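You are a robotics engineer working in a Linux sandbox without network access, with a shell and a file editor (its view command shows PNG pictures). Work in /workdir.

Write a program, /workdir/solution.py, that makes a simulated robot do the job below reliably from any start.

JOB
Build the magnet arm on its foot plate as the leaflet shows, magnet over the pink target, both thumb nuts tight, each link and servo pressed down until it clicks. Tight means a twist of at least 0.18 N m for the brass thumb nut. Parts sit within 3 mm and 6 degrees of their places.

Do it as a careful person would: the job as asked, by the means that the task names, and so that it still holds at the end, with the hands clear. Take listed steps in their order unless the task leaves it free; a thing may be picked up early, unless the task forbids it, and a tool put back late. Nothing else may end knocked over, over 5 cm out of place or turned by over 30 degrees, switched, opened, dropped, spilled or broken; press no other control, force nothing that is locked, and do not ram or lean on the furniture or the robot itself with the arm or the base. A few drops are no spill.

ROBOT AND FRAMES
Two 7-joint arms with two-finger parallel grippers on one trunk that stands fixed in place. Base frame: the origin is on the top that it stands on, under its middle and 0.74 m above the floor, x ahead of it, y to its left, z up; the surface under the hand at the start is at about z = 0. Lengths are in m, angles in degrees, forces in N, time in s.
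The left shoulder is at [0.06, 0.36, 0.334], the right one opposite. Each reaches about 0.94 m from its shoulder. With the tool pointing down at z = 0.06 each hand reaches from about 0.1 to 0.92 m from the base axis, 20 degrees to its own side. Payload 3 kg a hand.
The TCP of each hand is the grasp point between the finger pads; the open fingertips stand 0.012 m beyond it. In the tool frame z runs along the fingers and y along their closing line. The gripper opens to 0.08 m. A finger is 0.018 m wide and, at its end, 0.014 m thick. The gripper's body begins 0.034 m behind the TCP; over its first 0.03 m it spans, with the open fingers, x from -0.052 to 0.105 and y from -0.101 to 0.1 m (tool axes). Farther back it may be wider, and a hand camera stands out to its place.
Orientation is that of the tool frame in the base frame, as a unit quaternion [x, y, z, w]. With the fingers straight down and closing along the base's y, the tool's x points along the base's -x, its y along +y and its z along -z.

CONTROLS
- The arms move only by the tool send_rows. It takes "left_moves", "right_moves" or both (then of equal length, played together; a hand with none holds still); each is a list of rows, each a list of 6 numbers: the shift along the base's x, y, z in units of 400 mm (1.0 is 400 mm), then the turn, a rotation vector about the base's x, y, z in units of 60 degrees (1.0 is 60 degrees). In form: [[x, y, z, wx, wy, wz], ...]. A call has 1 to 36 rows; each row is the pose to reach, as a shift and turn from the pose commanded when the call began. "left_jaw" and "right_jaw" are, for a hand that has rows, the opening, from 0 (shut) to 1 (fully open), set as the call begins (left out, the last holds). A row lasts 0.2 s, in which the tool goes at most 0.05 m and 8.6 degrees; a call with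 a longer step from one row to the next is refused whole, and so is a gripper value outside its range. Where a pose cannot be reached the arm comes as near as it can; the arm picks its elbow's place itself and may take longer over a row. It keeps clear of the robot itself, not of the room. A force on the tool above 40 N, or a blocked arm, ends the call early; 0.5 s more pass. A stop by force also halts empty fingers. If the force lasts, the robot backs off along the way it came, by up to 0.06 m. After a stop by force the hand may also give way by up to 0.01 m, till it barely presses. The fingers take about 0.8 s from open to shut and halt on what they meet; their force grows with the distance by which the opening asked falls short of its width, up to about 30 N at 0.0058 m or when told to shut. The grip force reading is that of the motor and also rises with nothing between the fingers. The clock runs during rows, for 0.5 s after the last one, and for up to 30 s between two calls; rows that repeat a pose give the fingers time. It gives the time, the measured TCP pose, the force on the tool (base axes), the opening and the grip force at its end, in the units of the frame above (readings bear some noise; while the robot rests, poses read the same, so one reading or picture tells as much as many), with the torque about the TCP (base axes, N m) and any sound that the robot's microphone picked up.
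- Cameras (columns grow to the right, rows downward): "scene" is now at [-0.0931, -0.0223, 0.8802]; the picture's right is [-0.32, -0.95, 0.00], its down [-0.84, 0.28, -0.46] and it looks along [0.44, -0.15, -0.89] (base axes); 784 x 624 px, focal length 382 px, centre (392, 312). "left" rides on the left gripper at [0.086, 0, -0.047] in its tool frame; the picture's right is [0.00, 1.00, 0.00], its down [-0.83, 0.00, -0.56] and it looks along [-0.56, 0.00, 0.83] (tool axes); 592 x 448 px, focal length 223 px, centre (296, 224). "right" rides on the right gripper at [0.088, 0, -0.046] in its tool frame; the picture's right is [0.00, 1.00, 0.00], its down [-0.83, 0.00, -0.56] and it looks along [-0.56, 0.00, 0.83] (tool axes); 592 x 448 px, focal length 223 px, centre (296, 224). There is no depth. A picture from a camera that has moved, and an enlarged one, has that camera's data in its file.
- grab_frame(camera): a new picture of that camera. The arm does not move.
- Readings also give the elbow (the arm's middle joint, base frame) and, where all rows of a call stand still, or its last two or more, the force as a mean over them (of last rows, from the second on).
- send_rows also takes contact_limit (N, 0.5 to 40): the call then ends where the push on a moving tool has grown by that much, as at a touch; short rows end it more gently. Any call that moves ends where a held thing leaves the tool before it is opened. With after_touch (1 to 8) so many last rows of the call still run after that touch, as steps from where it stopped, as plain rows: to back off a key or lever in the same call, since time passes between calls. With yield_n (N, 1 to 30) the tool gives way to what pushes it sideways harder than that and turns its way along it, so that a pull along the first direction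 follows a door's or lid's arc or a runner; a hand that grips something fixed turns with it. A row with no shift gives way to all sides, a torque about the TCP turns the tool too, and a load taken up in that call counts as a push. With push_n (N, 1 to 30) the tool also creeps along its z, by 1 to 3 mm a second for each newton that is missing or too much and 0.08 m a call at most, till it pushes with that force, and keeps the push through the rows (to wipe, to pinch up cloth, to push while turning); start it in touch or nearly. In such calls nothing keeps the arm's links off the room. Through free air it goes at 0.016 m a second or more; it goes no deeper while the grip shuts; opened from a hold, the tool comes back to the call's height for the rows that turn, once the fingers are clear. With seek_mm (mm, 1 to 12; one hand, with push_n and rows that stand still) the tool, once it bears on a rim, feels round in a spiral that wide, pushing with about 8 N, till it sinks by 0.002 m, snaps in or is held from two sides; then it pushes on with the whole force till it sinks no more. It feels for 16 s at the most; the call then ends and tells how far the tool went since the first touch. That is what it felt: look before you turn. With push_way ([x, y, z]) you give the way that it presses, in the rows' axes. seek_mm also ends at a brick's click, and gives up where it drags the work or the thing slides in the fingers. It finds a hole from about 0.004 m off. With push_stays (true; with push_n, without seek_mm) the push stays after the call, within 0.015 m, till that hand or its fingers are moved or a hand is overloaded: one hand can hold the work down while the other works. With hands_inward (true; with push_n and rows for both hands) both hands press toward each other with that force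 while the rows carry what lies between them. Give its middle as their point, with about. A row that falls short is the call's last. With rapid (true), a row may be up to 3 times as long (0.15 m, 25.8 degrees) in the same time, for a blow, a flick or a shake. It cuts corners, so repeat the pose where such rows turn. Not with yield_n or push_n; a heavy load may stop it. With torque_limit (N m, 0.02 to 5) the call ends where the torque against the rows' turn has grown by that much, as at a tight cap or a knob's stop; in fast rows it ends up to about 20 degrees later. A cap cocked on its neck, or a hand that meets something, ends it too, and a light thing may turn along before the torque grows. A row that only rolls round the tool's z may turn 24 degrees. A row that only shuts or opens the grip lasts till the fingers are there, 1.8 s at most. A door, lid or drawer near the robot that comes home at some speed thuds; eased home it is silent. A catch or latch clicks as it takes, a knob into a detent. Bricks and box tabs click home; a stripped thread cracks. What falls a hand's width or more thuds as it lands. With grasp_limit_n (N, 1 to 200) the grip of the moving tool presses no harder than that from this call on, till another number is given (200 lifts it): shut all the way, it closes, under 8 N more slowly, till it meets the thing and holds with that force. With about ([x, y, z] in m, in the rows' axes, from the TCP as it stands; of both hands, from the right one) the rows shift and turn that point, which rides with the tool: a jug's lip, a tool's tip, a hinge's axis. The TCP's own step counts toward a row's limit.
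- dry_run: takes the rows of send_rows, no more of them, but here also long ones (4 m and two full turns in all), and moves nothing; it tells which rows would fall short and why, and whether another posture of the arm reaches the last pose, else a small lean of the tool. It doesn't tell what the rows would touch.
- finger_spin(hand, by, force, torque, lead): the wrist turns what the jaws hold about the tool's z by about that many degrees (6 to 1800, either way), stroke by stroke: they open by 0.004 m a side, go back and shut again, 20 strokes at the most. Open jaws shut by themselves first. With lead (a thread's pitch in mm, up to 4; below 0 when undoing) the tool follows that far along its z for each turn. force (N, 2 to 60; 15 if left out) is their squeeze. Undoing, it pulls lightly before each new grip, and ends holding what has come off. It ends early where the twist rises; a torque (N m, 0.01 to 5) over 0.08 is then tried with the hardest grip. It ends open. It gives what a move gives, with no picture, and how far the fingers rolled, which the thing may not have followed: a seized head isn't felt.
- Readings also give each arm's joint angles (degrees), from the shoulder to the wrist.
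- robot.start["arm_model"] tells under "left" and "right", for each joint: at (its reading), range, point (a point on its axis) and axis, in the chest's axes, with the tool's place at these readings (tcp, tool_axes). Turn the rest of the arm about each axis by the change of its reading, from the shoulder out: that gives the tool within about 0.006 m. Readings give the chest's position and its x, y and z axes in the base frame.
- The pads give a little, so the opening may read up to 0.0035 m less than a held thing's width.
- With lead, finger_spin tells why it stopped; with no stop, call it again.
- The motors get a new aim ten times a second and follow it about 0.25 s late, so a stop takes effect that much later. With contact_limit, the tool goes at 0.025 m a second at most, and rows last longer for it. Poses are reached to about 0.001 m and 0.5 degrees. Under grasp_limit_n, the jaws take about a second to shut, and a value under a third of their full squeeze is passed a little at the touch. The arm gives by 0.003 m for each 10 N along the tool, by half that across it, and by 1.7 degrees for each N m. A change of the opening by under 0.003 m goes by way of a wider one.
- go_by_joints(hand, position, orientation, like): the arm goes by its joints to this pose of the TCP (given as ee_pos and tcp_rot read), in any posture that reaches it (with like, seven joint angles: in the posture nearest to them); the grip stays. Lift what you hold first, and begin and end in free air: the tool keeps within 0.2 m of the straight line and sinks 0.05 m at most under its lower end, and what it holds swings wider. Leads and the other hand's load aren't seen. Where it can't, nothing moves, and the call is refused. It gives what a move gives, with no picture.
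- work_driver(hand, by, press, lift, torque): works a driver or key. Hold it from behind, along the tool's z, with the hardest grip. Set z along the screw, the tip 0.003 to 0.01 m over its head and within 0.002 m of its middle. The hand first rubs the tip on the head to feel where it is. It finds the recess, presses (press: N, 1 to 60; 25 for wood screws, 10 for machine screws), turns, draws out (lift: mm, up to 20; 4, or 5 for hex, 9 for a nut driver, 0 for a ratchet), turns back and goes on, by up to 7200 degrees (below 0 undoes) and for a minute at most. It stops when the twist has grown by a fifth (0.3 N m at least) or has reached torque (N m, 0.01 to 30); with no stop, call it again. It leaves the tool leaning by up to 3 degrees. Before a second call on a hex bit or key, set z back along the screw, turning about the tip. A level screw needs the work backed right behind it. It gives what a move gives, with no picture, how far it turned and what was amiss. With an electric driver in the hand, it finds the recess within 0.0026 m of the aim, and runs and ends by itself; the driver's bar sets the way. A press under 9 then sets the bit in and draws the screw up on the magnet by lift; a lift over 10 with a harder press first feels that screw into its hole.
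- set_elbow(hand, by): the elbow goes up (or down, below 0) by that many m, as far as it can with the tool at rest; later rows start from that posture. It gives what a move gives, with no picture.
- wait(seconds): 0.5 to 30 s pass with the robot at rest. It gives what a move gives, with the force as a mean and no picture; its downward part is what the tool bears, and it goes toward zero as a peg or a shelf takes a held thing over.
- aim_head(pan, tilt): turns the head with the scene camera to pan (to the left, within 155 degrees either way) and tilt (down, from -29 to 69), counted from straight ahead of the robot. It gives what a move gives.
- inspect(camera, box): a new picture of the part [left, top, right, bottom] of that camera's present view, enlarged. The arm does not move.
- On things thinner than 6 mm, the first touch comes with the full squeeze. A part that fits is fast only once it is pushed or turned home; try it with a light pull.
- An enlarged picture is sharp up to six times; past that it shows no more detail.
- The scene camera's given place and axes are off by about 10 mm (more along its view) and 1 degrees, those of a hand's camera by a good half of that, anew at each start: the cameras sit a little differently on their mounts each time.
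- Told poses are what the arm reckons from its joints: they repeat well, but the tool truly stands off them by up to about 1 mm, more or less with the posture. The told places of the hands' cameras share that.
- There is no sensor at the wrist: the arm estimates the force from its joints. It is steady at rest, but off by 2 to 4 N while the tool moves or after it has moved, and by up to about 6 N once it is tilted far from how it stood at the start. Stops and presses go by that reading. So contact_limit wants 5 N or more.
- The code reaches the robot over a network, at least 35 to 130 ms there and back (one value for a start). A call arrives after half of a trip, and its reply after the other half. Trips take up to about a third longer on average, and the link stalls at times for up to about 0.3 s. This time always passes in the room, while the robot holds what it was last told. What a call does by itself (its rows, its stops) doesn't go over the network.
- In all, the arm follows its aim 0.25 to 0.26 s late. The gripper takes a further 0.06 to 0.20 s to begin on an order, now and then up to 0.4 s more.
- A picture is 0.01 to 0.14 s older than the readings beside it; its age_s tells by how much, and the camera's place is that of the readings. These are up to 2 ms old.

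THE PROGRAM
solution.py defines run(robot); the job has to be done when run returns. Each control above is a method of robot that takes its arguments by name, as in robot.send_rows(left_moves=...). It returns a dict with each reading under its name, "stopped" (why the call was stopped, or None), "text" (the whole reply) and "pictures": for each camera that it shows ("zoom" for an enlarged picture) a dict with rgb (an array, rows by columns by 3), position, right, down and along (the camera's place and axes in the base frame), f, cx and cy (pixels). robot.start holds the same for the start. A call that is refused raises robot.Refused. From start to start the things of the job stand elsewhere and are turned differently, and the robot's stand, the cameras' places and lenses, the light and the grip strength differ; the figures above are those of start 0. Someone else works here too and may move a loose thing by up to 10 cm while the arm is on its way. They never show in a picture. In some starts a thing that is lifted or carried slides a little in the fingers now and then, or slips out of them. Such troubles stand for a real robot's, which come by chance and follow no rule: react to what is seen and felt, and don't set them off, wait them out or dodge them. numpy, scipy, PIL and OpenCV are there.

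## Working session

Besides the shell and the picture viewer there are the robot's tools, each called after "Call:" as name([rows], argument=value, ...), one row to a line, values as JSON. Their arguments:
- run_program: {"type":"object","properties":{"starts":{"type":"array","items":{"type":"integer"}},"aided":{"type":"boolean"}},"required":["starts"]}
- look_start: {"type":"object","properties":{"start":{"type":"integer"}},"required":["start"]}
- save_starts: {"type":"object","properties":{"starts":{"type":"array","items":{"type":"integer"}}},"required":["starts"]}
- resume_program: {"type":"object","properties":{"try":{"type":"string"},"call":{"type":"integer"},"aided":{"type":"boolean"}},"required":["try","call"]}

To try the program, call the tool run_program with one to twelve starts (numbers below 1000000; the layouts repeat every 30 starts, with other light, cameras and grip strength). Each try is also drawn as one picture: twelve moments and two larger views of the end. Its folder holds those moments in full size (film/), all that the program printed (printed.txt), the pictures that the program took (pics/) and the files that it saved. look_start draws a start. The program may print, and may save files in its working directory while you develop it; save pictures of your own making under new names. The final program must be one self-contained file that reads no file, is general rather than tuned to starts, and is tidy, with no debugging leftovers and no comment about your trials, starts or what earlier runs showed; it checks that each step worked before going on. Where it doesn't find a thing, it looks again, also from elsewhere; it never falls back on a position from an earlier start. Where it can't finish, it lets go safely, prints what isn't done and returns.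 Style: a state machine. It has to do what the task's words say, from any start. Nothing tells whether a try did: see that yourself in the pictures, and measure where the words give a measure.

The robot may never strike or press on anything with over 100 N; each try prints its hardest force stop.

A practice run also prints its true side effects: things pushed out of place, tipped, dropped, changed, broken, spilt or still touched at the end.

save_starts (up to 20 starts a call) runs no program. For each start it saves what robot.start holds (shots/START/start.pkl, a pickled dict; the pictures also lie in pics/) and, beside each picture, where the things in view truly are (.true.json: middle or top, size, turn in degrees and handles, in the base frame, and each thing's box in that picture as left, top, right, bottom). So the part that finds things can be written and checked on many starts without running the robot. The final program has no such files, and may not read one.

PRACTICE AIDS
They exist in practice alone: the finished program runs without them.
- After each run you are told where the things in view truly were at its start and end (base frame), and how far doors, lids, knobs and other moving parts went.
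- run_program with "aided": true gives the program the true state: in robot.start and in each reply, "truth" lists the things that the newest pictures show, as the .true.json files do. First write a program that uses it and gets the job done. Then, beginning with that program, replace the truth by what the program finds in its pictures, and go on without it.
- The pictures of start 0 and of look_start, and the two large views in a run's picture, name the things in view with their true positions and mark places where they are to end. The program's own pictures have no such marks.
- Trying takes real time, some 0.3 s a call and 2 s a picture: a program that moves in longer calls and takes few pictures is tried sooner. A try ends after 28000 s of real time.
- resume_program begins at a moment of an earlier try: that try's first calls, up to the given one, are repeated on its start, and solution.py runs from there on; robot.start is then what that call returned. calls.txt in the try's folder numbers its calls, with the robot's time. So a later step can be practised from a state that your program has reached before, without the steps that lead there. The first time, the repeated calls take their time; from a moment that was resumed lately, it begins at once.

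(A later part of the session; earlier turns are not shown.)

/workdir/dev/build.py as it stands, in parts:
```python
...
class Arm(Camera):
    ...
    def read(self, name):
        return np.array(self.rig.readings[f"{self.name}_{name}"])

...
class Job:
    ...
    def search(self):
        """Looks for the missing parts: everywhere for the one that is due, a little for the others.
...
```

```bash
cd /workdir; cat dev/dbg.py dev/lg.sh dev/r1.py dev/r3.py dev/ov.py dev/rep.py
```

```text
from build import *
import build, pickle, time, traceback, os, zlib, io, resource
np.set_printoptions(precision=2,suppress=True,linewidth=220)
NAMED={}
for k,v in vars(build).items():
    if isinstance(v,Kind):
        NAMED[k]=v; NAMED[k+'.shape']=v.shape
        for i,g in enumerate(v.grips): NAMED[f'{k}.{i}']=g
        for i,g in enumerate(v.pinches): NAMED[f'{k}.p{i}']=g
for i,s in enumerate(STEPS): NAMED[f'step{i}']=s
IDS={id(v):k for k,v in NAMED.items()}
def dumps(job):
    class P(pickle.Pickler):
        def persistent_id(s,o):
            if o is job.rig.robot: return 'robot'
            if isinstance(o,np.ndarray) and o.ndim==3 and o.shape[0]>200 and o.shape[2]==3: return 'none'
            return IDS.get(id(o))
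    b=io.BytesIO(); P(b).dump(job); return zlib.compress(b.getvalue(),1)
def loads(data,robot):
    class U(pickle.Unpickler):
        def persistent_load(s,k): return robot if k=='robot' else None if k=='none' else NAMED[k]
    return U(io.BytesIO(zlib.decompress(data))).load()
def overlay(view,items,im=None,col=(0,255,0)):
    im=view.rgb.copy() if im is None else im
    for shape,pose in items:
        _,p=shape.seen_from(carry(inverse(pose),view.eye),2)
        u=np.round(view.pixels(carry(pose,p))).astype(int); u=u[view.shows(u,1)]
        im[u[:,1],u[:,0]]=col; im[u[:,1],u[:,0]+1]=col
    return im
def fmt(x):
    if isinstance(x,(float,np.floating)): return f'{x:.3g}'
    if isinstance(x,np.ndarray): return np.array2string(x,precision=3 if np.abs(x).max(initial=0)<1 else 1,separator=',').replace(' ','')
    if isinstance(x,(list,tuple)): return '['+','.join(map(fmt,x))+']'
    return str(x)
class Log(Debug):
    def __init__(s,robot,n=0,stop=None):
        s.f=open('log.txt','w'); s.n=n; s.truth=robot.start.get('truth') or []; s.r=robot.start; s.stop=stop; s.job=None; s.k=0; s.short=[]; s.troubles=[]; s.cpu=time.process_time()
        os.makedirs('ck',exist_ok=True); os.makedirs('ov',exist_ok=True); s.rec=open('rec.pkl','wb'); s.save(0,'start',{},robot.start)
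    def save(s,n,control,args,reply):
        if reply: reply=dict(reply,pictures={k:{a:b for a,b in v.items() if a!='rgb'} for k,v in (reply.get('pictures') or {}).items()})
        pickle.dump((n,control,args,reply),s.rec); s.rec.flush()
    def log(s,*a):
        print(f"{s.n} {s.r['clock']:.0f}s",*map(fmt,a),file=s.f,flush=True)
        if a[0]=='TROUBLE': s.short.append(f'[{s.n} {a[1]}]'); s.troubles.append(a[1])
    def call(s,control,args,reply):
        s.n+=1; s.save(s.n,control,args,reply)
        if reply is None: return s.log('  refused',control)
        if 'clock' in reply: s.r=reply
        if reply.get('truth') and reply.get('pictures'): s.truth=reply['truth']
        notes=[l for l in reply['text'].splitlines() if l.startswith('heard') or control in('finger_spin',) and ('roll' in l or 'turn' in l)]
        if reply.get('stopped') or notes: s.log('  ',control,{k:v for k,v in args.items() if 'moves' not in k and k not in('position','like','orientation')},reply.get('stopped'),*notes)
    def true(s,name,centre):
        T=s.truth['things'] if isinstance(s.truth,dict) else s.truth
        T=[t for t in T if t['name']==name]
        return min(T,key=lambda t:math.dist(t['centre'],centre)) if T else None
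    def found(s,camera,view,kind,fit,**k):
        real={CORE_IN_BLOCK:BLOCK}.get(kind,kind); c=carry(fit.pose,real.shape.middle); t=s.true('drilled wood block' if real is BLOCK else kind.name,c); e=''
        if t:
            w=360/min(kind.folds,12); e=f"err {fmt((c-t['centre'])*1000)} yaw {(heading(fit.pose)-t['yaw']+w/2)%w-w/2:.1f}"+(f" truetilt {t['tilt']}" if t['tilt'] else '')
        s.k+=1; name=f"{s.n:04d}_{s.k%10}_{kind.name.split()[0]}"
        s.log(' fit',camera.name,kind.name,f'score {fit.score:.2f} n{fit.count} px/mm {view.scale(c)/1000:.1f} at',c,f'{heading(fit.pose):.1f} tilt {math.degrees(math.acos(np.clip(fit.pose[2,2],-1,1))):.1f}',e,*[f'{a} {fmt(b)}' for a,b in k.items()])
        if 'neighbour' not in k or fit.score<.45: cv2.imwrite(f'ov/{name}.jpg',overlay(view,[(kind.shape,fit.pose)])[:,:,::-1],[1,92])
    def state(s,job,state):
        s.job=job; now=time.process_time(); s.log('==',state.name,f'(cpu {now-s.cpu:.1f})' if now-s.cpu>1.5 else '')
        open(f'ck/{s.n}_{state.name}.z','wb').write(dumps(job)); s.cpu=time.process_time()
        if s.stop and s.stop(job,state): raise SystemExit
    def plan(s,p):
        g=p.grip; t=f"{'' if p.step else 'MOVE '}{p.thing.kind.name} {p.arm.name} grip {IDS.get(id(g),'x.LOOSE').split('.')[1]} lean {math.degrees(math.asin(np.clip((p.thing.pose@g.pose)[2,0],-1,1))):.0f}>{math.degrees(math.asin(np.clip((p.goal@g.pose)[2,0],-1,1))):.0f} tilt {tilt(p.thing.pose):.0f}>{tilt(p.goal):.0f}>{tilt(p.settled):.0f} cost {p.cost:.1f} short {p.short} caution {s.job.scene.caution}"
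        s.log('PLAN',t,'from',p.thing.pose[:2,3],'to',p.goal[:3,3]); s.short.append(('' if p.step else 'TUG-' if g.loose else 'MOVE-')+p.thing.kind.name.split()[0])
    def error(s,e):
        if not isinstance(e,Trouble): traceback.print_exc(file=s.f); s.short.append('[!!EXCEPTION]')
    def force(s,arm):
        return 'F '+fmt(arm.read('ft_force'))+' T '+fmt(arm.read('wrist_torque'))+f' w {arm.width*1000:.1f}'
    def pose(s,tag,arm,pose,*a):
        s.log('  ',tag,'off',(arm.pose[:3,3]-pose[:3,3])*1000,f'{gap(arm.pose,pose)[1]:.1f}deg',s.force(arm),*a)
    def seat(s,tag,job):
        arm,g=job.plan.arm,job.plan.goal; h=arm.held.pose; six=untwist(inverse(g)@h)
        s.log('  ',tag,'off',(h[:3,3]-g[:3,3])*1000,'rot',np.degrees(six[3:]),s.force(arm))
def drive(robot,stop=None,resume=None,patch=None):
    n=int(os.path.basename(resume).split('_')[0]) if resume else 0
    L=DEV[0]=Log(robot,n,stop)
    try:
        if resume:
            job=loads(open(resume,'rb').read(),robot); job.rig.readings=robot.start if 'clock' in robot.start else job.rig.readings
            if patch: patch(job)
            job.run(State[os.path.basename(resume).split('_',1)[1][:-2]])
        else: Job(robot).run()
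    except SystemExit: pass
    except Exception: traceback.print_exc(limit=-3,file=sys.stdout); traceback.print_exc(file=L.f)
    print(' '.join(L.short)[-900:],f"| built {len(L.job.scene.built)-1} t {L.r['clock']:.0f} calls {L.n} cpu {time.process_time():.0f} mem {resource.getrusage(0).ru_maxrss//1000}")
import sys
def inject(robot,odds,phases=('climb','swing','swing','hover'),seed=None):
    """practice only: let go of a carried part on purpose, once for each chosen step"""
    r=np.random.default_rng(int(robot.start['pictures']['scene']['rgb'][::9,::9].sum()) if seed is None else seed)
    todo={n:r.choice(phases) for n in range(1,12) if r.uniform()<odds.get(n,odds.get(0,0))}
    swing,travel=Arm.swing,Space.travel
    def phase(arm):
        j=DEV[0].job
        return todo.get(j.due) if arm.load and j.plan and j.plan.step else None
    def drop(arm,ph):
        del todo[DEV[0].job.due]; DEV[0].log('DROP',ph,arm.load.kind.name,arm.held.middle); DEV[0].short.append('<'+ph+'>')
        arm.rig.call('send_rows',**arm.moves(np.zeros((2,6))),**{arm.name+'_jaw':min(1,(arm.width+.012)/.08)}); arm.jaws(0)
    def sw(arm,joints,pose):
        ph=phase(arm)
        if ph=='climb': drop(arm,ph)
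        if ph=='swing':
            j=arm.joints+r.uniform(.25,.9)*(joints-arm.joints); swing(arm,j,arm.kinematics.pose(j)); drop(arm,ph)
        swing(arm,joints,pose)
    def tr(space,goal,joints):
        travel(space,goal,joints)
        if phase(space.arm): drop(space.arm,'hover')
    Arm.swing,Space.travel=sw,tr
# lg.sh run from to
awk -v a=${2:-0} -v b=${3:-99999} '$1>=a && $1<=b' /workdir/runs/$1/log.txt | grep -v "neighbour\| top \|reconcile\|== \(GRASP\|ALIGN\|INSERT\|PRESS\|RELEASE\|CHOOSE\|APPROACH\|RECOVER\|TIGHTEN\)\| sight " | sed -e 's/; the commanded pose now lies.*got//' -e 's/the force on the tool changed by as much as was asked/TOUCH/' -e 's/ at \[[^]]*\] [-0-9.]* / /' -e 's/stopped in row/row/' -e 's/ px.mm / x/' -e 's/ score / /' -e 's/   */ /g' -e 's/brass thumb //' -e 's/ magnet / /' -e "s/'//g" | cut -c1-${4:-210}
def run(robot): drive(robot,stop=lambda job,state: state is State.RECOVER and len(DEV[0].troubles)>6)
def run(robot):
    inject(robot,{0:.25,10:.4,11:.9})
    drive(robot,stop=lambda job,state: state is State.RECOVER and job.effort[job.due]>12)
import sys,glob,cv2
from mont import mont
fs=[f for a in sys.argv[3:] for f in sorted(glob.glob(f"/workdir/runs/{a.split(':')[0]}/ov/{int(a.split(':')[1]):04d}_*{(a.split(':')+[''])[2]}*.jpg"))]
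mont([cv2.imread(f)[:,:,::-1] for f in fs],int(sys.argv[1]),scale=float(sys.argv[2]),labels=[f.split('/')[-1][:-4] for f in fs])
"""replay recorded replies offline: job,state=replay(run, 'ck name')"""
from dbg import *
import glob,json
from mont import mont
class Done(BaseException): pass
class Replay:
    class Refused(Exception): pass
    def __init__(s,run,n):
        s.run=run; s.rec={}; f=open(f'{run}/rec.pkl','rb')
        try:
            while True: r=pickle.load(f); s.rec[r[0]]=r
        except EOFError: pass
        files=sorted(glob.glob(f'{run}/pics/*.png'),key=lambda p:int(os.path.basename(p).split('_')[0])); s.files={}; want=[(k,c) for k,r in sorted(s.rec.items()) if k>min(s.rec) and r[3] for c in r[3]['pictures']]
        s.files=dict(zip(want[::-1],files[::-1]))
        s.n=n; s.start=s.reply(min(s.rec))
    def reply(s,n):
        r=s.rec[n][3]
        if r is None: raise s.Refused('recorded')
        r=dict(r); r['pictures']={k:dict(v) for k,v in r['pictures'].items()}
        for k,v in r['pictures'].items():
            g=s.files.get((n,k)) or f'{s.run}/pics/000_{k}.png'
            v['rgb']=cv2.imread(g)[:,:,::-1].copy() if os.path.exists(g) else None
        return r
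    def __getattr__(s,control):
        def f(**k):
            s.n+=1
            if s.n not in s.rec or s.rec[s.n][1]!=control: raise Done(f'{s.n} wanted {control} {k}')
            return s.reply(s.n)
        return f
class Show(Log):
    def __init__(s,robot,n):
        s.f=sys.stdout; s.n=n; s.truth=[]; s.r={'clock':0}; s.short=[]; s.troubles=[]; s.k=0; s.fits=[]
    def save(s,*a): pass
    def state(s,job,state): s.log('==',state.name)
    def found(s,camera,view,kind,fit,**k):
        s.fits.append((view,kind,fit)); os.makedirs('/tmp/w/ov',exist_ok=True); d=os.getcwd(); os.chdir('/tmp/w'); Log.found(s,camera,view,kind,fit,**k); os.chdir(d)
def load(run,ck,show=True):
    run='/workdir/runs/'+run; n=int(ck.split('_')[0]); R=Replay(run,n)
    if show: DEV[0]=Show(R,n)
    return loads(open(f'{run}/ck/{ck}.z','rb').read(),R)
_load=load
def load(run,ck,show=True):
    j=_load(run,ck,show); sc=j.scene
    if not hasattr(sc,'walls'): sc.walls=Walls(sc.wall,max(l.corners[:,0].max() for l in sc.leaflets))
    return j
```

```bash
cd /workdir; sh dev/lg.sh 031_start100 540 610; echo; sed -n '1,/^class Finish/p' src/d_parts.py
```

```text
540 826s fit left blue bracket 0.85 n622 x5.3 tilt 0.3 err [1.1,0.9,0.1] yaw 0.1
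543 828s fit left blue bracket 0.84 n589 x7.0 tilt 0.2 err [0.715,0.939,-0.009] yaw 0.1
545 831s down off [0.164,-0.199,0.547] 0.2deg F [-0.2,0.6,1.9] T [-0.19,-0.09,0.17] w 40.9
546 832s shut off [0.164,-0.299,0.747] 0.1deg F [1.2,2.2,2.1] T [-0.28,0.07,0.25] w 29.1 0.03
551 840s fit left blue bracket 0.72 n483 x4.6 tilt 0.1 err [1.7,-1.3,0.4] yaw 0.4 moved [0.1,1.8,-0.1,-1.1,-1.2,-11.5]
551 840s fit left yellow link 0.83 n378 x5.1 tilt 0.0 err [1.6,-0.4,0.8] yaw 0.3 moved [-0.6,1.6,1.4,-0.2,-0.8,4.2]
555 844s fit left blue bracket 0.77 n485 x8.4 tilt 0.1 err [1.6,-1.,1.3] yaw 0.0 moved [0.4,-0.1,-0.1,1.9,2.7,5.6]
558 846s over off [-0.,-0.2,15.] rot [-0.074,0.057,0.176] F [-0.7,-0.9,1.6] T [0.18,-0.18,0.24] w 29.1
559 848s send_rows {contact_limit: 6} row 6 (left hand): TOUCH
559 848s mouth off [0.7,-0.3,9.8] rot [-0.074,0.057,0.176] F [2.8,-0.9,2.7] T [0.05,0.35,0.12] w 29.1
560 851s send_rows {push_n: 8, seek_mm: 3, push_way: [0, 0, -1]} row 2 (left hand): it sank and bears again, or is held from two sides; the commanded pose is now the measured one heard: snap
560 851s seek off [0.417,-0.942,-0.392] rot [-0.142,0.47,0.086] F [1.7,0.7,2.7] T [-0.09,0.12,0.1] w 29.1
563 853s fit left blue bracket 0.79 n572 x6.1 tilt 0.2 err [1.1,-0.6,0.7] yaw 0.5 moved [0.7,0.,-0.1,-0.5,-3.6,2.6]
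563 853s PLAN red coil right grip 35 lean -15>-15 tilt 1>0>0 cost 10.2 short 0.0 caution 1.0 from [0.17,0.231] to [0.354,-0.107,0.2]
571 865s fit right red coil 0.78 n368 x5.6 tilt 0.4 err [-0.666,0.55,-0.764] yaw 14.0
574 866s fit right red coil 0.78 n380 x6.5 tilt 0.5 err [-0.344,0.304,-0.062] yaw 14.0
576 870s down off [0.352,-0.615,-0.148] 0.2deg F [-1.8,-0.4,1.3] T [0.18,-0.09,0.09] w 38.2
577 871s shut off [0.152,-0.515,-0.148] 0.1deg F [-1.3,-0.7,1.4] T [0.33,-0.13,0.07] w 25.5 0.027
582 878s fit right red coil 0.59 n312 x4.5 tilt 0.7 err [-0.1,0.2,1.3] yaw 14.3 truetilt 1 moved [-0.3,0.1,-0.7,12.6,5.2,-3.4]
582 878s fit right blue bracket 0.77 n658 x2.9 tilt 0.0 err [-0.57,0.297,0.596] yaw 0.4 moved [-0.9,0.3,1.1,0.3,0.6,5.4]
586 883s fit right red coil 0.64 n313 x6.2 tilt 0.1 err [-0.8,-0.6,1.5] yaw 14.3 moved [0.3,0.1,-0.4,-1.5,2.6,0.5]
588 885s over off [-0.2,0.2,45.3] rot [0.013,0.081,-0.043] F [-0.3,1.4,0.3] T [-0.07,-0.11,0.33] w 25.5
589 886s send_rows {contact_limit: 6} row 5 (right hand): TOUCH
589 886s mouth off [0.5,0.2,40.5] rot [0.013,0.081,-0.043] F [-0.6,0.9,0.7] T [0.06,-0.14,0.17] w 25.5
590 898s send_rows {push_n: 8, seek_mm: 3, push_way: [0, 0, -1]} row 2 (right hand): it sank and bears again, or is held from two sides; the commanded pose is now the measured one heard: pop
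590 898s seek off [-0.7,-7.4,-4.9] rot [-0.1,-0.1,1.5] F [-0.2,-0.9,3.5] T [-0.02,0.,0.14] w 25.5
591 899s send_rows {right_jaw: 0.475} None heard: thud
593 901s fit right red coil 0.09 n320 x6.3 tilt 0.2 err [4.6,83.,213.4] yaw -9.6 truetilt 95 moved [2.1,-0.1,0.7,-2.7,0.3,0.]
593 901s TROUBLE the red coil does not sit in its seat
596 905s == SEARCH 
598 905s fit right red coil 0.22 n353 x5.7 tilt 3.7 err [3.2,82.5,259.9] yaw -9.9 truetilt 95 seat 1

# ---------------------------------------------------------------- the kit (sizes in mm)

def notched(x0, x1, top, axle_x, axle_z, corners):
    """A side plate with a slot, open below, for a servo's axle."""
    outline = span(x0, x1, 0, top, (0, 0) + corners)
    slot = np.r_[[[axle_x - 7.4, 0]], arc(7.4, axle_x, axle_z, 180, 0, 10), [[axle_x + 7.4, 0]]]
    return np.r_[outline[:8], slot, outline[8:]]


def joint_servo(length, width, height, axle_z, axle_y, label):
    return Shape(
        Prism("black", oblong(length, width), 0, height, soft=0.9),
        Prism("steel", ring(7, 0, axle_z), -axle_y, axle_y, "y", soft=0.4),
        Prism("black", ring(2.1, 0, axle_z, 16), -axle_y - 0.1, axle_y + 0.1, "y"),
        Prism("steel", span(*label), -length / 2 - 0.1, length / 2 + 0.1, "x"))


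def thumb_nut(rim):
    return Shape(Prism("yellow", ring(6.5), 0, 5, holes=[ring(2.8, sides=20)], soft=0.5),
                 Prism("yellow", rim, 5, 16, holes=[ring(2.8, sides=20)]))


@dataclass(eq=False)
class Grip:
    """The tool's pose in a part's frame, the width between the pads, how much less it is liked,
    and whether the part can be seated with it or only moved about on the table.
    A loose grip does not lie flat on the part's faces and only serves to tug it along."""
    pose: np.ndarray
    width: float
    cost: float
    seats: bool
    loose: bool = False

    @property
    def opening(self):
        return min(self.width + 11 * MM, 0.08)


PAD = frame((0, 0, 4 * MM))


def grips(x, z, width, yaws, cost=0.0, seats=True, angles=(0, 15, -15, 30, -30, 45, -45)):
    """Grips from above, straight and leaning about the closing line with the fingertips no lower."""
    found = []
    for angle in angles:
        lift = 8 * (math.cos(math.radians(angle)) - 1) + 9 * abs(math.sin(math.radians(angle)))
        found += [Grip(tool_down((x * MM, 0, (z + lift) * MM), yaw) @ PAD @ turn("y", angle) @ inverse(PAD),
                       width * MM, cost, seats) for yaw in yaws]
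    return found


def pinches(x, z, width, yaws, cost=0.0, seats=True, face=0):
    """Grips from all round a closing line, with that line in the middle of the pads or nearer their ends.
    Where the faces reach `face` mm around the line, the pads may also stay that much short of it."""
    offsets = [(0, 0), (0, 4), (4, 4), (-4, 4)] + [(aside, face) for aside in (0, 6, -6) if face]
    return [Grip(tool_down((x * MM, 0, z * MM), yaw) @ turn("y", angle) @ frame(-PAD[:3, 3] - (aside * MM, 0, back * MM)),
                 width * MM, cost + abs(aside) / 3 + back / 2, seats)
            for yaw, angle, (aside, back) in product(yaws, range(0, 360, 15), offsets)]


@dataclass
class Goal:
    """Where a thing is brought, where it then comes to lie, and how much less that is liked.
    A part that slides home by its own weight may be let go `short` of its seat."""
    pose: np.ndarray
    settled: np.ndarray
    cost: float = 0.0
    short: float = 0.0

    def moved(self, motion):
        return Goal(motion @ self.pose, motion @ self.settled, self.cost)


ALONG, ACROSS, ANY_WAY = (0, 180), (90, 270), range(0, 360, 30)


@dataclass(eq=False)
class Kind:
    """A kind of thing. Its frame stands on its foot; `folds` is how often it repeats in a turn.
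    `grips` are for when it stands, `pinch_lines` for when it has fallen over."""
    name: str
    paint: str
    folds: int
    shape: Shape
    grips: list = ()
    pinch_lines: list = ()

    @property
    def round(self):
        return self.folds > 4

    def alike(self, pose):
        """Poses in which the thing looks and fits the same."""
        count = min(self.folds, 12)
        return [pose @ turn("z", 360 * k / count) for k in range(count)]

    def grounded(self, pose, floor=0.0):
        """A pose moved up or down until the thing touches a floor."""
        return raised(pose, floor - carry(pose, self.shape.corners)[:, 2].min())

    @cached_property
    def centre(self):
        return self.shape.skin.mean(0)

    @cached_property
    def pinches(self):
        """The grips from all round that keep the gripper clear of the thing itself."""
        own = spheres(np.r_[self.shape.points[::3], self.shape.skin], 0)
        return [grip for line in self.pinch_lines for grip in pinches(*line) if all(
            gripper_room(backed(grip.pose, back), opening, own) > 0.5 * MM
            for back, opening in product((0, 0.015), (grip.width + 3 * MM, grip.opening)))]

    @cached_property
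    def rests(self):
        """The ways in which the thing can lie on the table, the least tilted first."""
        faces, found = ConvexHull(self.shape.corners).equations, []
        heights = -(faces[:, :3] @ self.centre + faces[:, 3])
        for face, height in sorted(zip(faces, heights), key=lambda pair: pair[1]):
            stable = height < heights[faces[:, :3] @ face[:3] > 0.96].min() + 0.1 * MM
            stable &= (faces[:, :3] @ (self.centre + height * face[:3]) + faces[:, 3]).max() < 0.3 * MM
            slope, yaw = math.degrees(math.acos(np.clip(-face[2], -1, 1))), math.degrees(math.atan2(face[1], face[0]))
            rest = raised(turn("y", slope) @ turn("z", 0 if self.round or abs(face[2]) > 0.999 else -yaw), -face[3])
            if stable and height < 6 * self.shape.high[1] and all(
                    pose[2, :3] @ rest[2, :3] < 0.9 for other in found for pose in self.alike(other)):
                found.append(rest)
        return sorted(found, key=tilt)

    def rests_up_to(self, degrees):
        return [number for number, rest in enumerate(self.rests) if tilt(rest) <= degrees]

    @cache
    def landing(self, grip, number):
        """How a thing held with a grip is let go over the origin so that it comes to lie in one of its rests:
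        flat if the gripper clears the table so, else on an edge over which it tips back. None if it cannot be."""
        for tip, rest in product((0, 10, -10, 20, -20, 30, -30, 45, -45), self.alike(self.rests[number])):
            if abs((rest @ grip.pose)[2, 1]) < 0.2 and lean(rest @ grip.pose @ turn("y", tip)) < 65:
                rest = frame(-carry(rest, self.shape.middle) * (1, 1, 0)) @ rest
                edge = carry(rest, self.shape.corners)
                tipped = [twist(np.r_[0, 0, 0, math.radians(share * tip) * (rest @ grip.pose)[:3, 1]]) for share in (1, 1.4, 1.7)]
                edge = edge[carry(tipped[0], edge)[:, 2].argmin()]
                tipped = [self.grounded(frame(edge) @ pose @ frame(-edge) @ rest) for pose in tipped]
                rising = np.diff([carry(pose, self.centre)[2] for pose in tipped]).min() >= 0
                if rising and table_room(tipped[0] @ grip.pose, grip.opening) > MM:
                    return Goal(tipped[0], rest, abs(tip) / 5)
        return None

    @cached_property
    def twins(self):
        """The turns about its middle after which the thing takes about the same room."""
        size, found = self.shape.high - self.shape.low, []
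        for rotation in sorted(Rotation.create_group("O").as_matrix(), key=lambda matrix: -matrix.trace()):
            twin = frame(self.shape.middle - rotation @ self.shape.middle, rotation)
            if np.abs(np.abs(rotation) @ size - size).max() < 9 * MM and all(
                    gap(pose, twin)[1] > 35 for other in found for pose in self.alike(other)):
                found.append(twin)
        return found


PLATE = Kind("foot plate", "pink", 1, Shape(
    Prism("wood", span(-72, 172.2, -49.9, 49.9), 0, 12, soft=0.4),
    Prism("pink", ring(24.1, 137.3, sides=48), 12, 12.1, holes=[ring(15.2, 137.3, sides=48)]),
    Prism("pink", ring(6, 137.3), 12, 12.1),
    *[Prism("yellow", ring(6.2, x, sides=6, phase=30), 12, 45.4) for x in (-43, 43)],
    *[Prism("steel", ring(2.5, x, sides=16), 45.4, 57.7, soft=1) for x in (-43, 43)],
    *[Prism("steel", ring(4.3, x, y, 16), 12, 12.7, soft=0.3) for x in (-62.3, 162.4) for y in (-40.1, 40.1)]))

CARD = Kind("leaflet", "white", 1, Shape(
    Prism("white", [(0, 0), (193, 0), (135, 265)], -210, 210, "x"), grain=6 * MM))

BLOCK = Kind("wood block", "wood", 4, Shape(Prism("wood", oblong(50, 50), 0, 50, holes=[ring(3.4, sides=16)])))

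BASE_SERVO = Kind("base servo", "black", 2, Shape(
    Prism("black", oblong(46, 32), 0, 38, soft=0.9),
    Prism("black", oblong(104.2, 22, radius=5.2), 32.5, 36, holes=[ring(2.8, x, sides=20) for x in (-43, 43)]),
    Prism("steel", ring(11.1), 38, 40.1),
    Prism("steel", oblong(14, 8), 40.1, 47, soft=0.8),
), grips(0, 27, 32, ALONG) + grips(0, 38, 32, ALONG, cost=2) + grips(0, 53, 14, ACROSS, cost=9),
    [(0, 26, 32, ALONG), (0, 12, 32, ALONG, 2), (0, 14, 46, ACROSS, 2, False, 13)])

NUT = Kind("brass thumb nut", "yellow", 18, thumb_nut(ring(1, sides=36) * np.tile([[13.1], [12.4]], (18, 1))),
           grips(0, 17.5, 26, ANY_WAY, angles=[0]) + grips(0, 17.5, 26, ANY_WAY, seats=False, angles=[-40, -20, 20, 40]),
           [(0, 10.5, 26, ANY_WAY, 0, False), (0, 8.5, 26, ANY_WAY, 1, False)])

TURNTABLE = Kind("grey turntable", "grey", 2, Shape(
    Prism("grey", ring(27.5, sides=40), 0, 9, holes=[oblong(14.7, 8.7)]),
    Prism("grey", oblong(42.3, 34.2), 9, 21, holes=[oblong(37.3, 29.3)]),
), grips(0, 22.5, 34.4, ALONG) + grips(0, 22.5, 42.3, ACROSS, cost=2)
    + grips(0, 14.5, 55, (-45, -25, 25, 45, 135, 155, 205, 225), cost=5),
    [(0, 5.5, 55, ANY_WAY)])

SHOULDER_SERVO = Kind("shoulder servo", "black", 2, joint_servo(36, 28, 52, 38, 18.4, (-11.2, 11.2, 20.6, 32)),
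                      grips(0, 40, 36, ACROSS) + grips(0, 40, 36.8, ALONG, cost=3),
                      [(0, 36, 36, ACROSS, 0, True, 10), (0, 16, 36, ACROSS, 2, False, 10), (0, 38, 36.8, ALONG, 2), (0, 14, 28, ALONG, 2, False, 10)])

RED_LINK = Kind("red link", "red", 2, Shape(
    *[Prism("red", notched(-18, 18, 97, 0, 12, (4.2, 4.2)), 14.4 * s, 17.4 * s, "y") for s in (-1, 1)],
    *[Prism("red", oblong(36, 34.8), low, high) for low, high in ((26.3, 30.5), (60.3, 64.3), (94.1, 97))],
    Prism("red", oblong(36, 34.8), 97, 109, holes=[oblong(30.9, 22.9)], soft=0.6),
), grips(0, 100, 34.8, ALONG) + grips(0, 103, 36, ACROSS, cost=1),
    [(0, 98, 34.8, ALONG), (0, 62, 34.8, ALONG), (0, 101, 36, ACROSS), (0, 28, 34.8, ALONG, 2, False),
     (0, 62, 36, ACROSS, 4, False), (0, 28, 36, ACROSS, 5, False)])

ELBOW_SERVO = Kind("elbow servo", "black", 2, joint_servo(30, 22, 42, 31, 15.5, (-8.1, 8.1, 15.7, 27.1)),
                   grips(0, 31, 30, ACROSS) + grips(0, 31, 31, ALONG, cost=3),
                   [(0, 29, 30, ACROSS, 0, True, 8), (0, 14, 30, ACROSS, 2, False, 8), (0, 31, 31, ALONG, 2),
                    (0, 11, 22, ALONG, 2, False, 8)])

YELLOW_LINK = Kind("yellow link", "yellow", 1, Shape(
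    *[Prism("yellow", notched(-71, 71, 24, -41, 10, (4.8, 0)), 11.4 * s, 14.45 * s, "y") for s in (-1, 1)],
    Prism("yellow", oblong(142, 28.9), 21, 24),
    Prism("yellow", oblong(17.8, 11.8, 57), 24, 35.8, soft=0.7),
), grips(-23, 17, 28.8, [180]) + grips(-23, 17, 28.8, [0], cost=2) + grips(-59, 17, 28.8, ALONG, cost=6)
    + grips(10, 17, 28.8, ALONG, seats=False) + grips(40, 24, 28.8, ALONG, cost=3, seats=False)
    + grips(57, 37.5, 17.8, ACROSS, cost=6, seats=False),
    [(-20, 14, 28.8, ALONG), (-60, 14, 28.8, ALONG, 3), (15, 14, 28.8, ALONG, 0, False),
     (55, 14, 28.8, ALONG, 3, False), (57, 32, 17.8, ACROSS, 3, False), (57, 36, 17.8, ACROSS, 5, False)])

BRACKET = Kind("blue magnet bracket", "blue", 1, Shape(
    Prism("blue", span(-34.5, 34.5, -15, 15, (7.9, 0, 0, 7.9)), 0, 12,
          holes=[oblong(18.9, 12.9, -19.5), ring(9.5, 19.5)]),
), grips(-17, 14.5, 30, ALONG) + grips(0, 14.5, 69, ACROSS, cost=5) + grips(15, 14.5, 30, ALONG, cost=3, seats=False),
    [(-17, 7, 30, ALONG), (15, 7, 30, ALONG, 1, False), (0, 7, 69, ACROSS, 2)])

COIL = Kind("red magnet coil", "red", 360, Shape(
    Prism("white", ring(8.6), 0, 2.7, soft=0.4),
    Prism("red", ring(8.85), 2.7, 42.2),
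    Prism("white", ring(13.65), 42.2, 52.6, holes=[ring(3.2, sides=20)], soft=0.4),
), grips(0, 55.5, 27, ANY_WAY), [(0, 48.5, 27, ALONG), (0, 22, 17.7, ANY_WAY, 1, False)])

CORE = Kind("steel magnet core", "steel", 6, Shape(
    Prism("steel", ring(3, sides=20), 0, 75),
    Prism("steel", ring(7.55, sides=6, phase=30), 75, 85.8, soft=0.4),
), grips(0, 88.5, 13.1, range(30, 390, 60)), [(0, 81.5, 14, ALONG), (0, 58, 6, ALONG, 4)])

# From afar the nut's knurl is lost, and the core's shaft mirrors the wood so that only its head stands out.
PLAIN_NUT = Kind(NUT.name, "yellow", 360, thumb_nut(ring(12.8)))
CORE_IN_BLOCK = Kind(CORE.name, "white", 4, Shape(
    *BLOCK.shape.prisms, Prism("wood", ring(3, sides=20), 50, 79), Prism("white", ring(7.1), 79, 89.8)))


class Finish(Enum):
```

```bash
cd /workdir; for d in runs/02[0-9]_* runs/031_*; do grep -H "seek" $d/log.txt | grep -v send_rows | cut -c1-150; done | head -60; grep -l "pop" runs/0[12][0-9]_*/log.txt runs/03*/log.txt
```

```text
runs/021_start7/log.txt:367 480s    seek off [3.6,-0.3,20.5] rot [0.034,-0.146,-0.185] F [-2.6,5.2,7.3] T [-0.12,-0.19,0.13] w 25.4
runs/024_start30/log.txt:93 140s    seek off [-1.3,0.9,0.3] rot [0.006,0.013,0.135] F [1.4,-0.1,0.6] T [-0.05,0.1,-0.25] w 31.8
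runs/024_start30/log.txt:257 392s    seek off [0.1,-0.2,6.6] rot [0.009,-0.486,-0.164] F [0.5,1.3,1.8] T [-0.04,-0.15,0.15] w 24.8
runs/024_start30/log.txt:525 761s    seek off [0.,-1.2,-0.] rot [0.323,0.074,0.229] F [1.4,1.,1.8] T [-0.03,-0.18,0.05] w 29.4
runs/024_start36/log.txt:198 287s    seek off [-0.3,0.3,4.4] rot [-0.176,-0.148,0.194] F [0.2,-0.3,1.2] T [0.08,-0.03,0.07] w 25.2
runs/024_start38/log.txt:309 470s    seek off [-0.565,-0.166,0.158] rot [0.176,0.271,0.262] F [0.,0.3,-0.1] T [-0.03,-0.01,0.15] w 35.9
runs/024_start40/log.txt:164 244s    seek off [-0.5,-0.3,5.7] rot [0.074,-0.543,0.13] F [-0.4,0.,1.2] T [-0.19,0.25,-0.08] w 25.2
runs/024_start41/log.txt:89 136s    seek off [-0.2,-1.3,-0.7] rot [0.5,1.1,0.7] F [-1.4,-0.6,6.6] T [-0.08,-0.08,-0.06] w 31.9
runs/024_start46/log.txt:218 327s    seek off [0.2,-0.3,6.5] rot [0.145,0.385,0.497] F [-2.1,0.4,0.4] T [-0.29,-0.29,-0.16] w 24.7
runs/024_start46/log.txt:231 344s    seek off [0.,-0.9,6.7] rot [0.186,0.379,-0.15] F [0.1,-0.1,-0.8] T [-0.07,-0.23,-0.08] w 24.7
runs/025_start31/log.txt:265 399s    seek off [-0.1,-0.5,6.2] rot [-0.099,0.323,-0.209] F [-0.3,-1.4,0.1] T [-0.03,-0.18,0.04] w 25.0
runs/025_start31/log.txt:391 592s    seek off [-0.765,0.099,0.37] rot [-0.823,-0.081,-0.042] F [1.,0.9,-0.1] T [0.03,0.1,0.11] w 35.7
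runs/025_start35/log.txt:302 451s    seek off [0.578,-0.378,0.539] rot [-0.068,-0.459,0.166] F [2.,2.7,1.1] T [-0.26,0.2,-0.15] w 33.3
runs/025_start36/log.txt:296 450s    seek off [0.122,-0.545,0.795] rot [0.332,-0.481,0.289] F [0.8,-1.8,-0.3] T [0.12,-0.02,-0.1] w 33.8
runs/025_start39/log.txt:342 511s    seek off [-1.4,0.2,0.2] rot [-0.156,0.394,0.239] F [-1.9,-0.5,0.7] T [0.01,-0.06,0.02] w 35.8
runs/025_start39/log.txt:458 654s    seek off [0.2,-1.1,0.6] rot [0.205,0.398,0.11] F [-0.2,-0.3,0.8] T [0.32,-0.07,0.36] w 29.5
runs/025_start40/log.txt:279 417s    seek off [0.1,0.,5.8] rot [0.481,-0.158,0.085] F [3.1,-2.,1.3] T [0.03,0.24,-0.02] w 25.2
runs/025_start41/log.txt:285 419s    seek off [-0.282,0.336,0.856] rot [-0.048,-0.304,0.137] F [-1.7,0.,2.6] T [-0.1,-0.34,0.07] w 34.0
runs/025_start46/log.txt:204 319s    seek off [0.2,-0.2,5.7] rot [0.244,0.073,0.254] F [-0.3,0.5,1.] T [-0.17,-0.11,0.05] w 24.7
runs/025_start46/log.txt:318 484s    seek off [-1.1,-0.4,-0.1] rot [-0.037,0.129,0.23] F [-0.3,-1.1,1.4] T [0.,-0.14,-0.16] w 35.7
runs/025_start46/log.txt:440 632s    seek off [0.3,-1.7,0.1] rot [-0.127,0.102,-0.013] F [-0.8,-0.4,3.] T [-0.06,-0.06,-0.24] w 29.4
runs/026_start60/log.txt:350 522s    seek off [0.6,0.4,1.4] rot [-0.239,0.058,-0.058] F [1.3,0.5,-1.1] T [-0.11,-0.09,0.17] w 33.8
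runs/026_start62/log.txt:351 531s    seek off [-0.852,0.321,-0.539] rot [-0.107,0.082,0.168] F [0.1,-1.,0.8] T [-0.07,-0.01,-0.2] w 35.8
runs/026_start62/log.txt:503 731s    seek off [0.7,-1.1,0.6] rot [-0.087,0.191,-0.125] F [-2.,2.5,3.4] T [-0.51,-0.35,-0.06] w 29.4
runs/031_start100/log.txt:260 422s    seek off [0.4,-0.1,6.] rot [0.045,-0.222,-0.496] F [1.2,-0.2,0.5] T [-0.09,-0.01,0.12] w 25.0
runs/031_start100/log.txt:386 632s    seek off [-0.3,-0.1,1.2] rot [-0.063,0.384,-0.058] F [1.9,-0.7,1.5] T [0.1,0.21,0.14] w 33.5
runs/031_start100/log.txt:560 851s    seek off [0.417,-0.942,-0.392] rot [-0.142,0.47,0.086] F [1.7,0.7,2.7] T [-0.09,0.12,0.1] w 29.1
runs/031_start100/log.txt:590 898s    seek off [-0.7,-7.4,-4.9] rot [-0.1,-0.1,1.5] F [-0.2,-0.9,3.5] T [-0.02,0.,0.14] w 25.5
runs/031_start90/log.txt:256 429s    seek off [0.3,0.1,5.1] rot [0.067,0.143,-0.086] F [0.4,-0.1,-0.2] T [-0.09,0.39,0.13] w 24.6
runs/031_start90/log.txt:464 736s    seek off [0.2,-1.9,0.8] rot [-0.102,-0.535,-0.318] F [0.7,-2.1,2.5] T [0.47,0.04,0.04] w 30.5
runs/031_start94/log.txt:220 372s    seek off [-0.3,-0.6,6.4] rot [-0.098,-0.189,0.363] F [-0.1,0.5,0.1] T [0.27,0.2,0.03] w 24.7
runs/031_start94/log.txt:389 652s    seek off [-0.3,-0.4,1.4] rot [0.128,-0.169,0.317] F [0.5,-0.4,-0.5] T [0.08,0.24,0.1] w 33.8
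runs/031_start94/log.txt:444 728s    seek off [-1.2,-0.2,-0.3] rot [0.072,0.027,0.063] F [0.4,0.1,1.] T [0.18,0.16,0.15] w 35.8
runs/031_start97/log.txt:331 518s    seek off [-0.2,1.4,0.3] rot [0.065,-0.29,0.085] F [-2.5,-0.6,-0.9] T [0.13,-0.23,0.06] w 36.5
runs/031_start98/log.txt:554 822s    seek off [-1.2,-0.,0.9] rot [-0.255,-0.195,0.072] F [1.1,-1.7,-0.4] T [-0.06,-0.07,0.01] w 29.6
runs/024_start36/log.txt
runs/024_start40/log.txt
runs/030_start68/log.txt
runs/031_start100/log.txt
runs/031_start109/log.txtgrep: runs/020_start0/log.txt: No such file or directory
grep: runs/020_start3/log.txt: No such file or directory
grep: runs/023_start4/log.txt: No such file or directory
```

```bash
cd /workdir; for r in 024_start36 024_start40 030_start68 031_start109; do echo "== $r"; n=$(grep -m1 "pop" runs/$r/log.txt | awk '{print $1}'); sh dev/lg.sh $r $((n-12)) $((n+2)) 230; done; echo; sh dev/lg.sh 021_start7 340 372
```

```text
== 024_start36
387 550s fit right yellow link 0.88 n1381 x3.2 tilt 0.6 err [0.8,1.1,0.2] yaw 0.4
390 553s fit right yellow link 0.86 n1326 x3.4 tilt 0.4 err [1.1,0.8,0.3] yaw 0.4
392 556s send_rows {contact_limit: 9} None heard: pop
392 556s down off [0.425,0.624,0.819] 0.2deg F [0.8,-0.4,0.3] T [0.06,-0.02,-0.08] w 28.6
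393 557s shut off [0.325,0.624,0.819] 0.2deg F [0.7,-0.4,0.] T [0.09,0.02,-0.14] w 17.3 0.0178
== 024_start40
464 642s fit right yellow link 0.94 n693 x3.2 tilt 0.2 err [0.986,-0.157,0.763] yaw -0.2
467 644s fit right yellow link 0.94 n683 x3.6 tilt 0.4 err [0.3,-0.3,1.1] yaw -0.2
469 646s down off [0.254,-0.435,0.142] 0.6deg F [1.5,-0.6,0.] T [0.08,0.4,0.01] w 39.6
470 648s shut off [0.254,-0.535,0.142] 0.6deg F [1.8,-0.7,0.5] T [0.12,0.44,0.03] w 28.4 0.0288
474 655s go_by_joints {hand: right} None heard: pop
== 030_start68
501 769s touch off [0.3,-0.1,-5.3] 0.3deg F [1.6,0.9,-1.3] T [-0.08,0.13,0.13] w 0.0
502 770s send_rows {contact_limit: 12} row 5 (right hand): TOUCH
502 770s drag off [-6.6,13.5,-5.4] 0.8deg F [2.5,-0.7,-0.9] T [0.09,-0.03,0.18] w 0.0
503 772s send_rows {contact_limit: 12} row 3 (right hand): TOUCH
503 772s drag off [-6.8,13.4,-4.6] 1.0deg F [1.9,-0.7,-1.1] T [0.02,0.,0.11] w 0.0
504 773s send_rows {contact_limit: 12} row 3 (right hand): TOUCH
504 773s drag off [-7.3,14.2,-4.8] 1.4deg F [4.7,-0.8,0.3] T [0.2,0.47,0.3] w 0.0
505 775s send_rows {} None heard: pop
== 031_start109
577 850s fit left red coil 0.73 n388 x4.8 tilt 0.6 err [0.463,-0.3,0.032] yaw 8.0
580 852s fit left red coil 0.65 n399 x6.0 tilt 1.1 err [0.893,-0.577,0.322] yaw 8.0
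582 856s down off [-0.2,-0.,-1.] 0.2deg F [-0.5,-0.1,2.6] T [-0.08,-0.33,-0.09] w 38.8
583 857s shut off [-0.195,0.08,-0.914] 0.2deg F [-0.4,0.1,3.1] T [-0.05,-0.33,-0.11] w 25.8 0.027
585 861s send_rows {} None heard: pop, pop, pop, thud
586 862s go_by_joints {hand: left} None heard: thud
587 862s fit left red coil 0.60 n289 x3.5 tilt 1.9 err [-0.4,3.1,2.6] yaw 7.3 truetilt 1 moved [-4.1,-0.7,-0.,-6.4,-31.9,6.6]
587 862s fit left blue bracket 0.08 n628 x2.8 tilt 0.3 err [-70.1,272.,230.8] yaw 65.0 truetilt 180 moved [-1.7,0.1,0.3,0.3,-5.1,34.5]
587 862s TROUBLE the blue bracket is not to be made out

347 444s fit left nut 0.77 n326 x7.4 tilt 0.2 err [-1.5,0.1,-0.1] yaw 3.0
350 446s fit left nut 0.80 n322 x9.8 tilt 0.2 err [-1.6,0.2,-0.] yaw 3.0
352 450s down off [0.092,0.079,-0.353] 0.2deg F [-3.3,0.1,0.8] T [-0.01,-0.34,0.1] w 36.7
353 451s shut off [0.092,0.179,-0.453] 0.2deg F [-2.9,-0.4,1.1] T [0.06,-0.3,0.09] w 25.4 0.026
357 455s fit left nut 0.68 n260 x4.8 tilt 0.4 err [-1.4,0.3,0.8] yaw 2.8 moved [1.5,-1.,-0.9,-1.1,7.7,0.]
357 455s fit left foot plate 0.77 n1121 x2.1 tilt 0.1 moved [0.7,-1.,-0.3,-2.3,0.3,-1.8]
360 458s fit left nut 0.81 n261 x10.9 tilt 0.5 err [-1.5,-0.4,0.6] yaw 2.8 moved [-0.2,-0.4,-1.3,1.7,9.,-0.]
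365 462s over off [-0.1,-0.5,20.9] rot [0.037,0.016,0.14] F [-12.3,5.7,31.4] T [-0.05,-0.36,0.06] w 25.4
366 463s send_rows {contact_limit: 6} row 3 (left hand): the force on the tool passed its limit at 41 N (the readings are from after the stop); the commanded pose is now the measured one
366 463s mouth off [0.2,-0.4,20.7] rot [0.037,0.016,0.14] F [-4.,1.,3.1] T [-0.05,-0.5,-0.02] w 25.4
367 480s seek off [3.6,-0.3,20.5] rot [0.034,-0.146,-0.185] F [-2.6,5.2,7.3] T [-0.12,-0.19,0.13] w 25.4
367 480s TROUBLE the nut does not find its way in
370 483s fit left nut 0.64 n260 x4.7 tilt 1.2 err [-1.3,0.1,0.3] yaw 4.3 truetilt 2 moved [0.1,0.1,-0.3,17.7,9.2,-0.4]
370 483s fit left foot plate 0.74 n1033 x2.1 tilt 0.2 moved [0.9,-1.5,-0.3,-3.5,-1.6,-2.1]
```

```bash
cd /workdir; cat > dev/_a.py <<'E'
import glob,re,os
for f in sorted(glob.glob('/workdir/runs/02[4-9]_*/log.txt')+glob.glob('/workdir/runs/03*/log.txt')):
    L=open(f).read().splitlines(); kind=None
    for i,l in enumerate(L):
        if ' PLAN ' in l: kind=l.split('PLAN ')[1]; 
        if kind and ('coil' in kind or 'core' in kind) and re.search(r' (mouth|slide|push|short|seek) off',l):
            if 'mouth' in l:
                errs=[re.search(r'err (\[[^\]]*\])',x) for x in L[max(0,i-8):i] if ' fit ' in x]
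                print(); print(f.split('/')[-2],kind.split()[2],kind.split()[3],' '.join(kind.split()[6:8]),[e.group(1) for e in errs if e][-2:],end=' ')
            m=re.search(r' (\w+) off (\[[^\]]*\])',l); print(m.group(1)+('!' if 'send_rows' in L[i-1] else ''),m.group(2),end=' ')
E
python -B dev/_a.py
```

```text
024_start30 coil left yaw 0 ['[0.182,0.102,0.438]', '[0.6,0.5,1.]'] mouth [0.3,-0.2,35.9] slide! [-0.127,-0.774,0.386] 
024_start30 core right yaw 30 ['[1.,-0.3,-1.1]', '[0.8,0.2,1.2]'] mouth [0.3,-0.2,68.7] slide! [0.6,-0.5,2.8] push [0.8,-0.4,2.6] 
024_start30 core right yaw 30 ['[1.5,-0.5,-0.6]', '[0.5,-0.3,1.4]'] mouth [0.2,-0.5,69.4] slide! [-0.3,-0.5,2.4] push [-0.,-0.6,2.1] 
024_start38 coil right yaw 0 ['[-0.323,-0.253,-0.003]', '[-0.493,-0.649,0.436]'] mouth [0.1,0.1,36.3] slide! [0.478,0.021,0.835] 
024_start38 core left yaw 90 ['[1.5,-1.3,-1.]', '[1.5,-0.3,0.6]'] mouth [-0.6,0.7,68.4] slide! [-0.2,0.3,1.6] push [-0.,0.2,1.4] 
025_start31 coil right lean 14>15 ['[0.848,0.84,-0.034]', '[0.3,1.2,-0.1]'] mouth [-0.2,0.1,36.4] slide! [0.365,-0.098,0.292] 
025_start31 core left lean 1>0 ['[-0.879,0.989,-0.02]', '[-1.,0.3,0.6]'] mouth [0.3,0.4,68.8] slide! [0.242,-0.508,0.98] 
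025_start32 coil right lean 14>15 ['[0.402,-0.342,0.306]', '[-0.609,0.956,-0.357]'] mouth [0.2,0.3,36.3] slide! [0.556,0.066,-0.158] 
025_start32 core left lean 0>0 ['[1.1,-0.7,-0.2]', '[2.5,-0.2,0.7]'] mouth [-0.1,-0.,68.6] slide! [0.177,-0.916,0.907] 
025_start35 coil right lean -16>-15 ['[-1.3,-0.6,0.3]', '[-0.644,0.203,0.688]'] mouth [-0.,0.2,36.5] slide! [-0.043,0.25,0.911] 
025_start35 core right lean -15>-15 ['[-1.5,0.8,0.]', '[-0.9,0.5,1.2]'] mouth [-0.1,0.,69.3] slide! [-0.3,-0.3,1.2] 
025_start36 coil right lean 1>0 ['[0.68,0.58,0.224]', '[-0.1,2.1,-0.2]'] mouth [0.5,0.6,36.3] slide! [0.681,0.32,0.043] 
025_start36 core left lean 0>0 ['[0.2,-1.9,0.1]', '[0.8,-0.7,1.6]'] mouth [-0.2,0.2,68.9] slide! [0.482,0.243,0.8] 
025_start39 coil left lean -1>0 ['[-0.34,0.739,-0.219]', '[0.208,0.932,0.141]'] mouth [-0.3,-0.4,36.5] slide! [-0.5,-1.6,0.8] 
025_start39 core right lean -30>-30 ['[-0.638,0.946,-0.243]', '[0.1,0.2,1.4]'] mouth [0.7,0.4,68.6] slide! [1.,-0.4,1.2] 
025_start46 coil right lean -15>-15 ['[-0.251,0.711,0.258]', '[0.151,-0.157,0.827]'] mouth [-0.5,-0.5,36.5] slide! [0.335,-0.451,0.872] 
025_start46 core left lean -14>-15 ['[-1.,2.1,0.4]', '[-0.9,1.7,1.6]'] mouth [0.9,0.1,68.8] slide! [0.2,-0.4,1.1] 
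026_start60 coil right lean -1>0 ['[-0.386,0.281,0.72]', '[0.094,0.641,0.312]'] mouth [-0.4,-0.3,36.5] slide! [0.173,-0.099,0.091] 
026_start60 core right lean 15>15 ['[0.702,0.251,-0.135]', '[-0.864,0.441,0.423]'] mouth [-0.5,-0.2,69.2] slide! [0.02,-0.441,0.762] 
026_start62 coil right lean -1>0 ['[0.077,0.235,0.491]', '[0.336,0.956,0.385]'] mouth [0.2,-0.,36.6] slide! [-0.078,0.483,0.284] 
026_start62 core left lean 1>0 ['[1.6,0.1,-1.3]', '[-0.1,1.7,0.9]'] mouth [-0.3,-0.,69.4] slide! [0.1,-0.3,1.5] 
026_start72 coil right lean -0>0 ['[-0.815,0.301,0.047]', '[-0.085,0.651,0.474]'] mouth [0.1,0.3,35.9] slide! [0.893,0.643,0.728] 
026_start72 core right lean -0>0 ['[-0.509,-0.263,0.003]', '[-0.5,-0.2,1.1]'] mouth [-0.,0.1,68.6] slide! [0.2,-0.3,1.] 
031_start100 coil right lean -15>-15 ['[-0.57,0.297,0.596]', '[-0.8,-0.6,1.5]'] mouth! [0.5,0.2,40.5] seek! [-0.7,-7.4,-4.9] 
031_start103 coil left lean 14>15 ['[0.1,1.4,1.1]', '[-0.087,0.971,0.413]'] mouth [0.4,0.1,36.7] slide! [0.7,-1.,-0.2] 
031_start103 core left lean -0>0 ['[-0.292,0.943,-0.328]', '[0.4,1.4,1.1]'] mouth [0.,-0.2,68.9] slide! [0.4,-0.5,1.1] 
031_start106 coil right lean -15>-15 ['[-0.998,0.649,0.351]', '[-0.3,-0.3,1.4]'] mouth [0.4,-0.1,35.4] slide! [1.1,-0.5,1.3] 
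031_start106 core left lean -12>75 ['[-0.5,-1.5,-0.1]', '[-0.777,-0.572,-0.475]'] mouth [0.3,0.2,69.1] short [0.6,-0.,7.8] 
031_start90 coil left lean -1>0 ['[-1.5,-0.1,-0.2]', '[-1.5,-0.,0.1]'] mouth [-0.2,0.2,35.8] slide [0.466,-0.633,0.504] 
031_start90 core right lean 15>15 ['[0.084,-0.1,-0.465]', '[0.099,-0.086,0.778]'] mouth [-0.,-0.,69.1] slide! [0.4,-0.3,1.3] 
031_start93 coil right lean -1>0 ['[-0.045,0.344,0.537]', '[0.3,1.3,0.8]'] mouth [0.,-0.3,35.5] slide! [0.737,-0.107,0.36] 
031_start93 core left lean 0>0 ['[0.587,0.337,-0.426]', '[0.498,0.916,0.642]'] mouth [-0.,0.1,68.9] slide! [0.279,-0.234,0.753] 
031_start94 coil left lean 15>15 ['[1.6,1.2,1.2]', '[1.2,0.4,0.4]'] mouth [-0.2,0.4,36.5] slide! [-0.166,-0.637,-0.557] 
031_start94 core left lean -0>0 ['[0.6,2.8,-2.2]', '[1.1,0.7,1.4]'] mouth [-0.2,-0.1,69.5] slide! [0.6,-1.,4.1] push [-0.4,-0.6,4.] 
031_start94 core left lean -0>0 ['[0.9,2.2,-1.5]', '[1.,1.2,0.9]'] mouth [0.3,-0.1,69.4] slide! [0.3,-0.9,2.5] push [0.5,-0.9,2.3] 
031_start97 coil right lean -1>0 ['[-0.418,-0.24,0.295]', '[0.2,1.,0.8]'] mouth [0.6,-0.1,36.] slide! [0.731,-0.073,0.307] 
031_start97 core right lean -12>75 ['[-0.027,0.053,-0.344]', '[-0.094,0.441,-0.651]'] mouth [-0.2,0.4,69.1] short [0.1,0.1,16.3] 
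031_start98 coil left lean -45>-45 ['[-0.307,0.913,0.427]', '[0.447,0.634,0.616]'] mouth [-0.5,-0.5,35.8] slide! [0.369,-0.851,0.206] 
```

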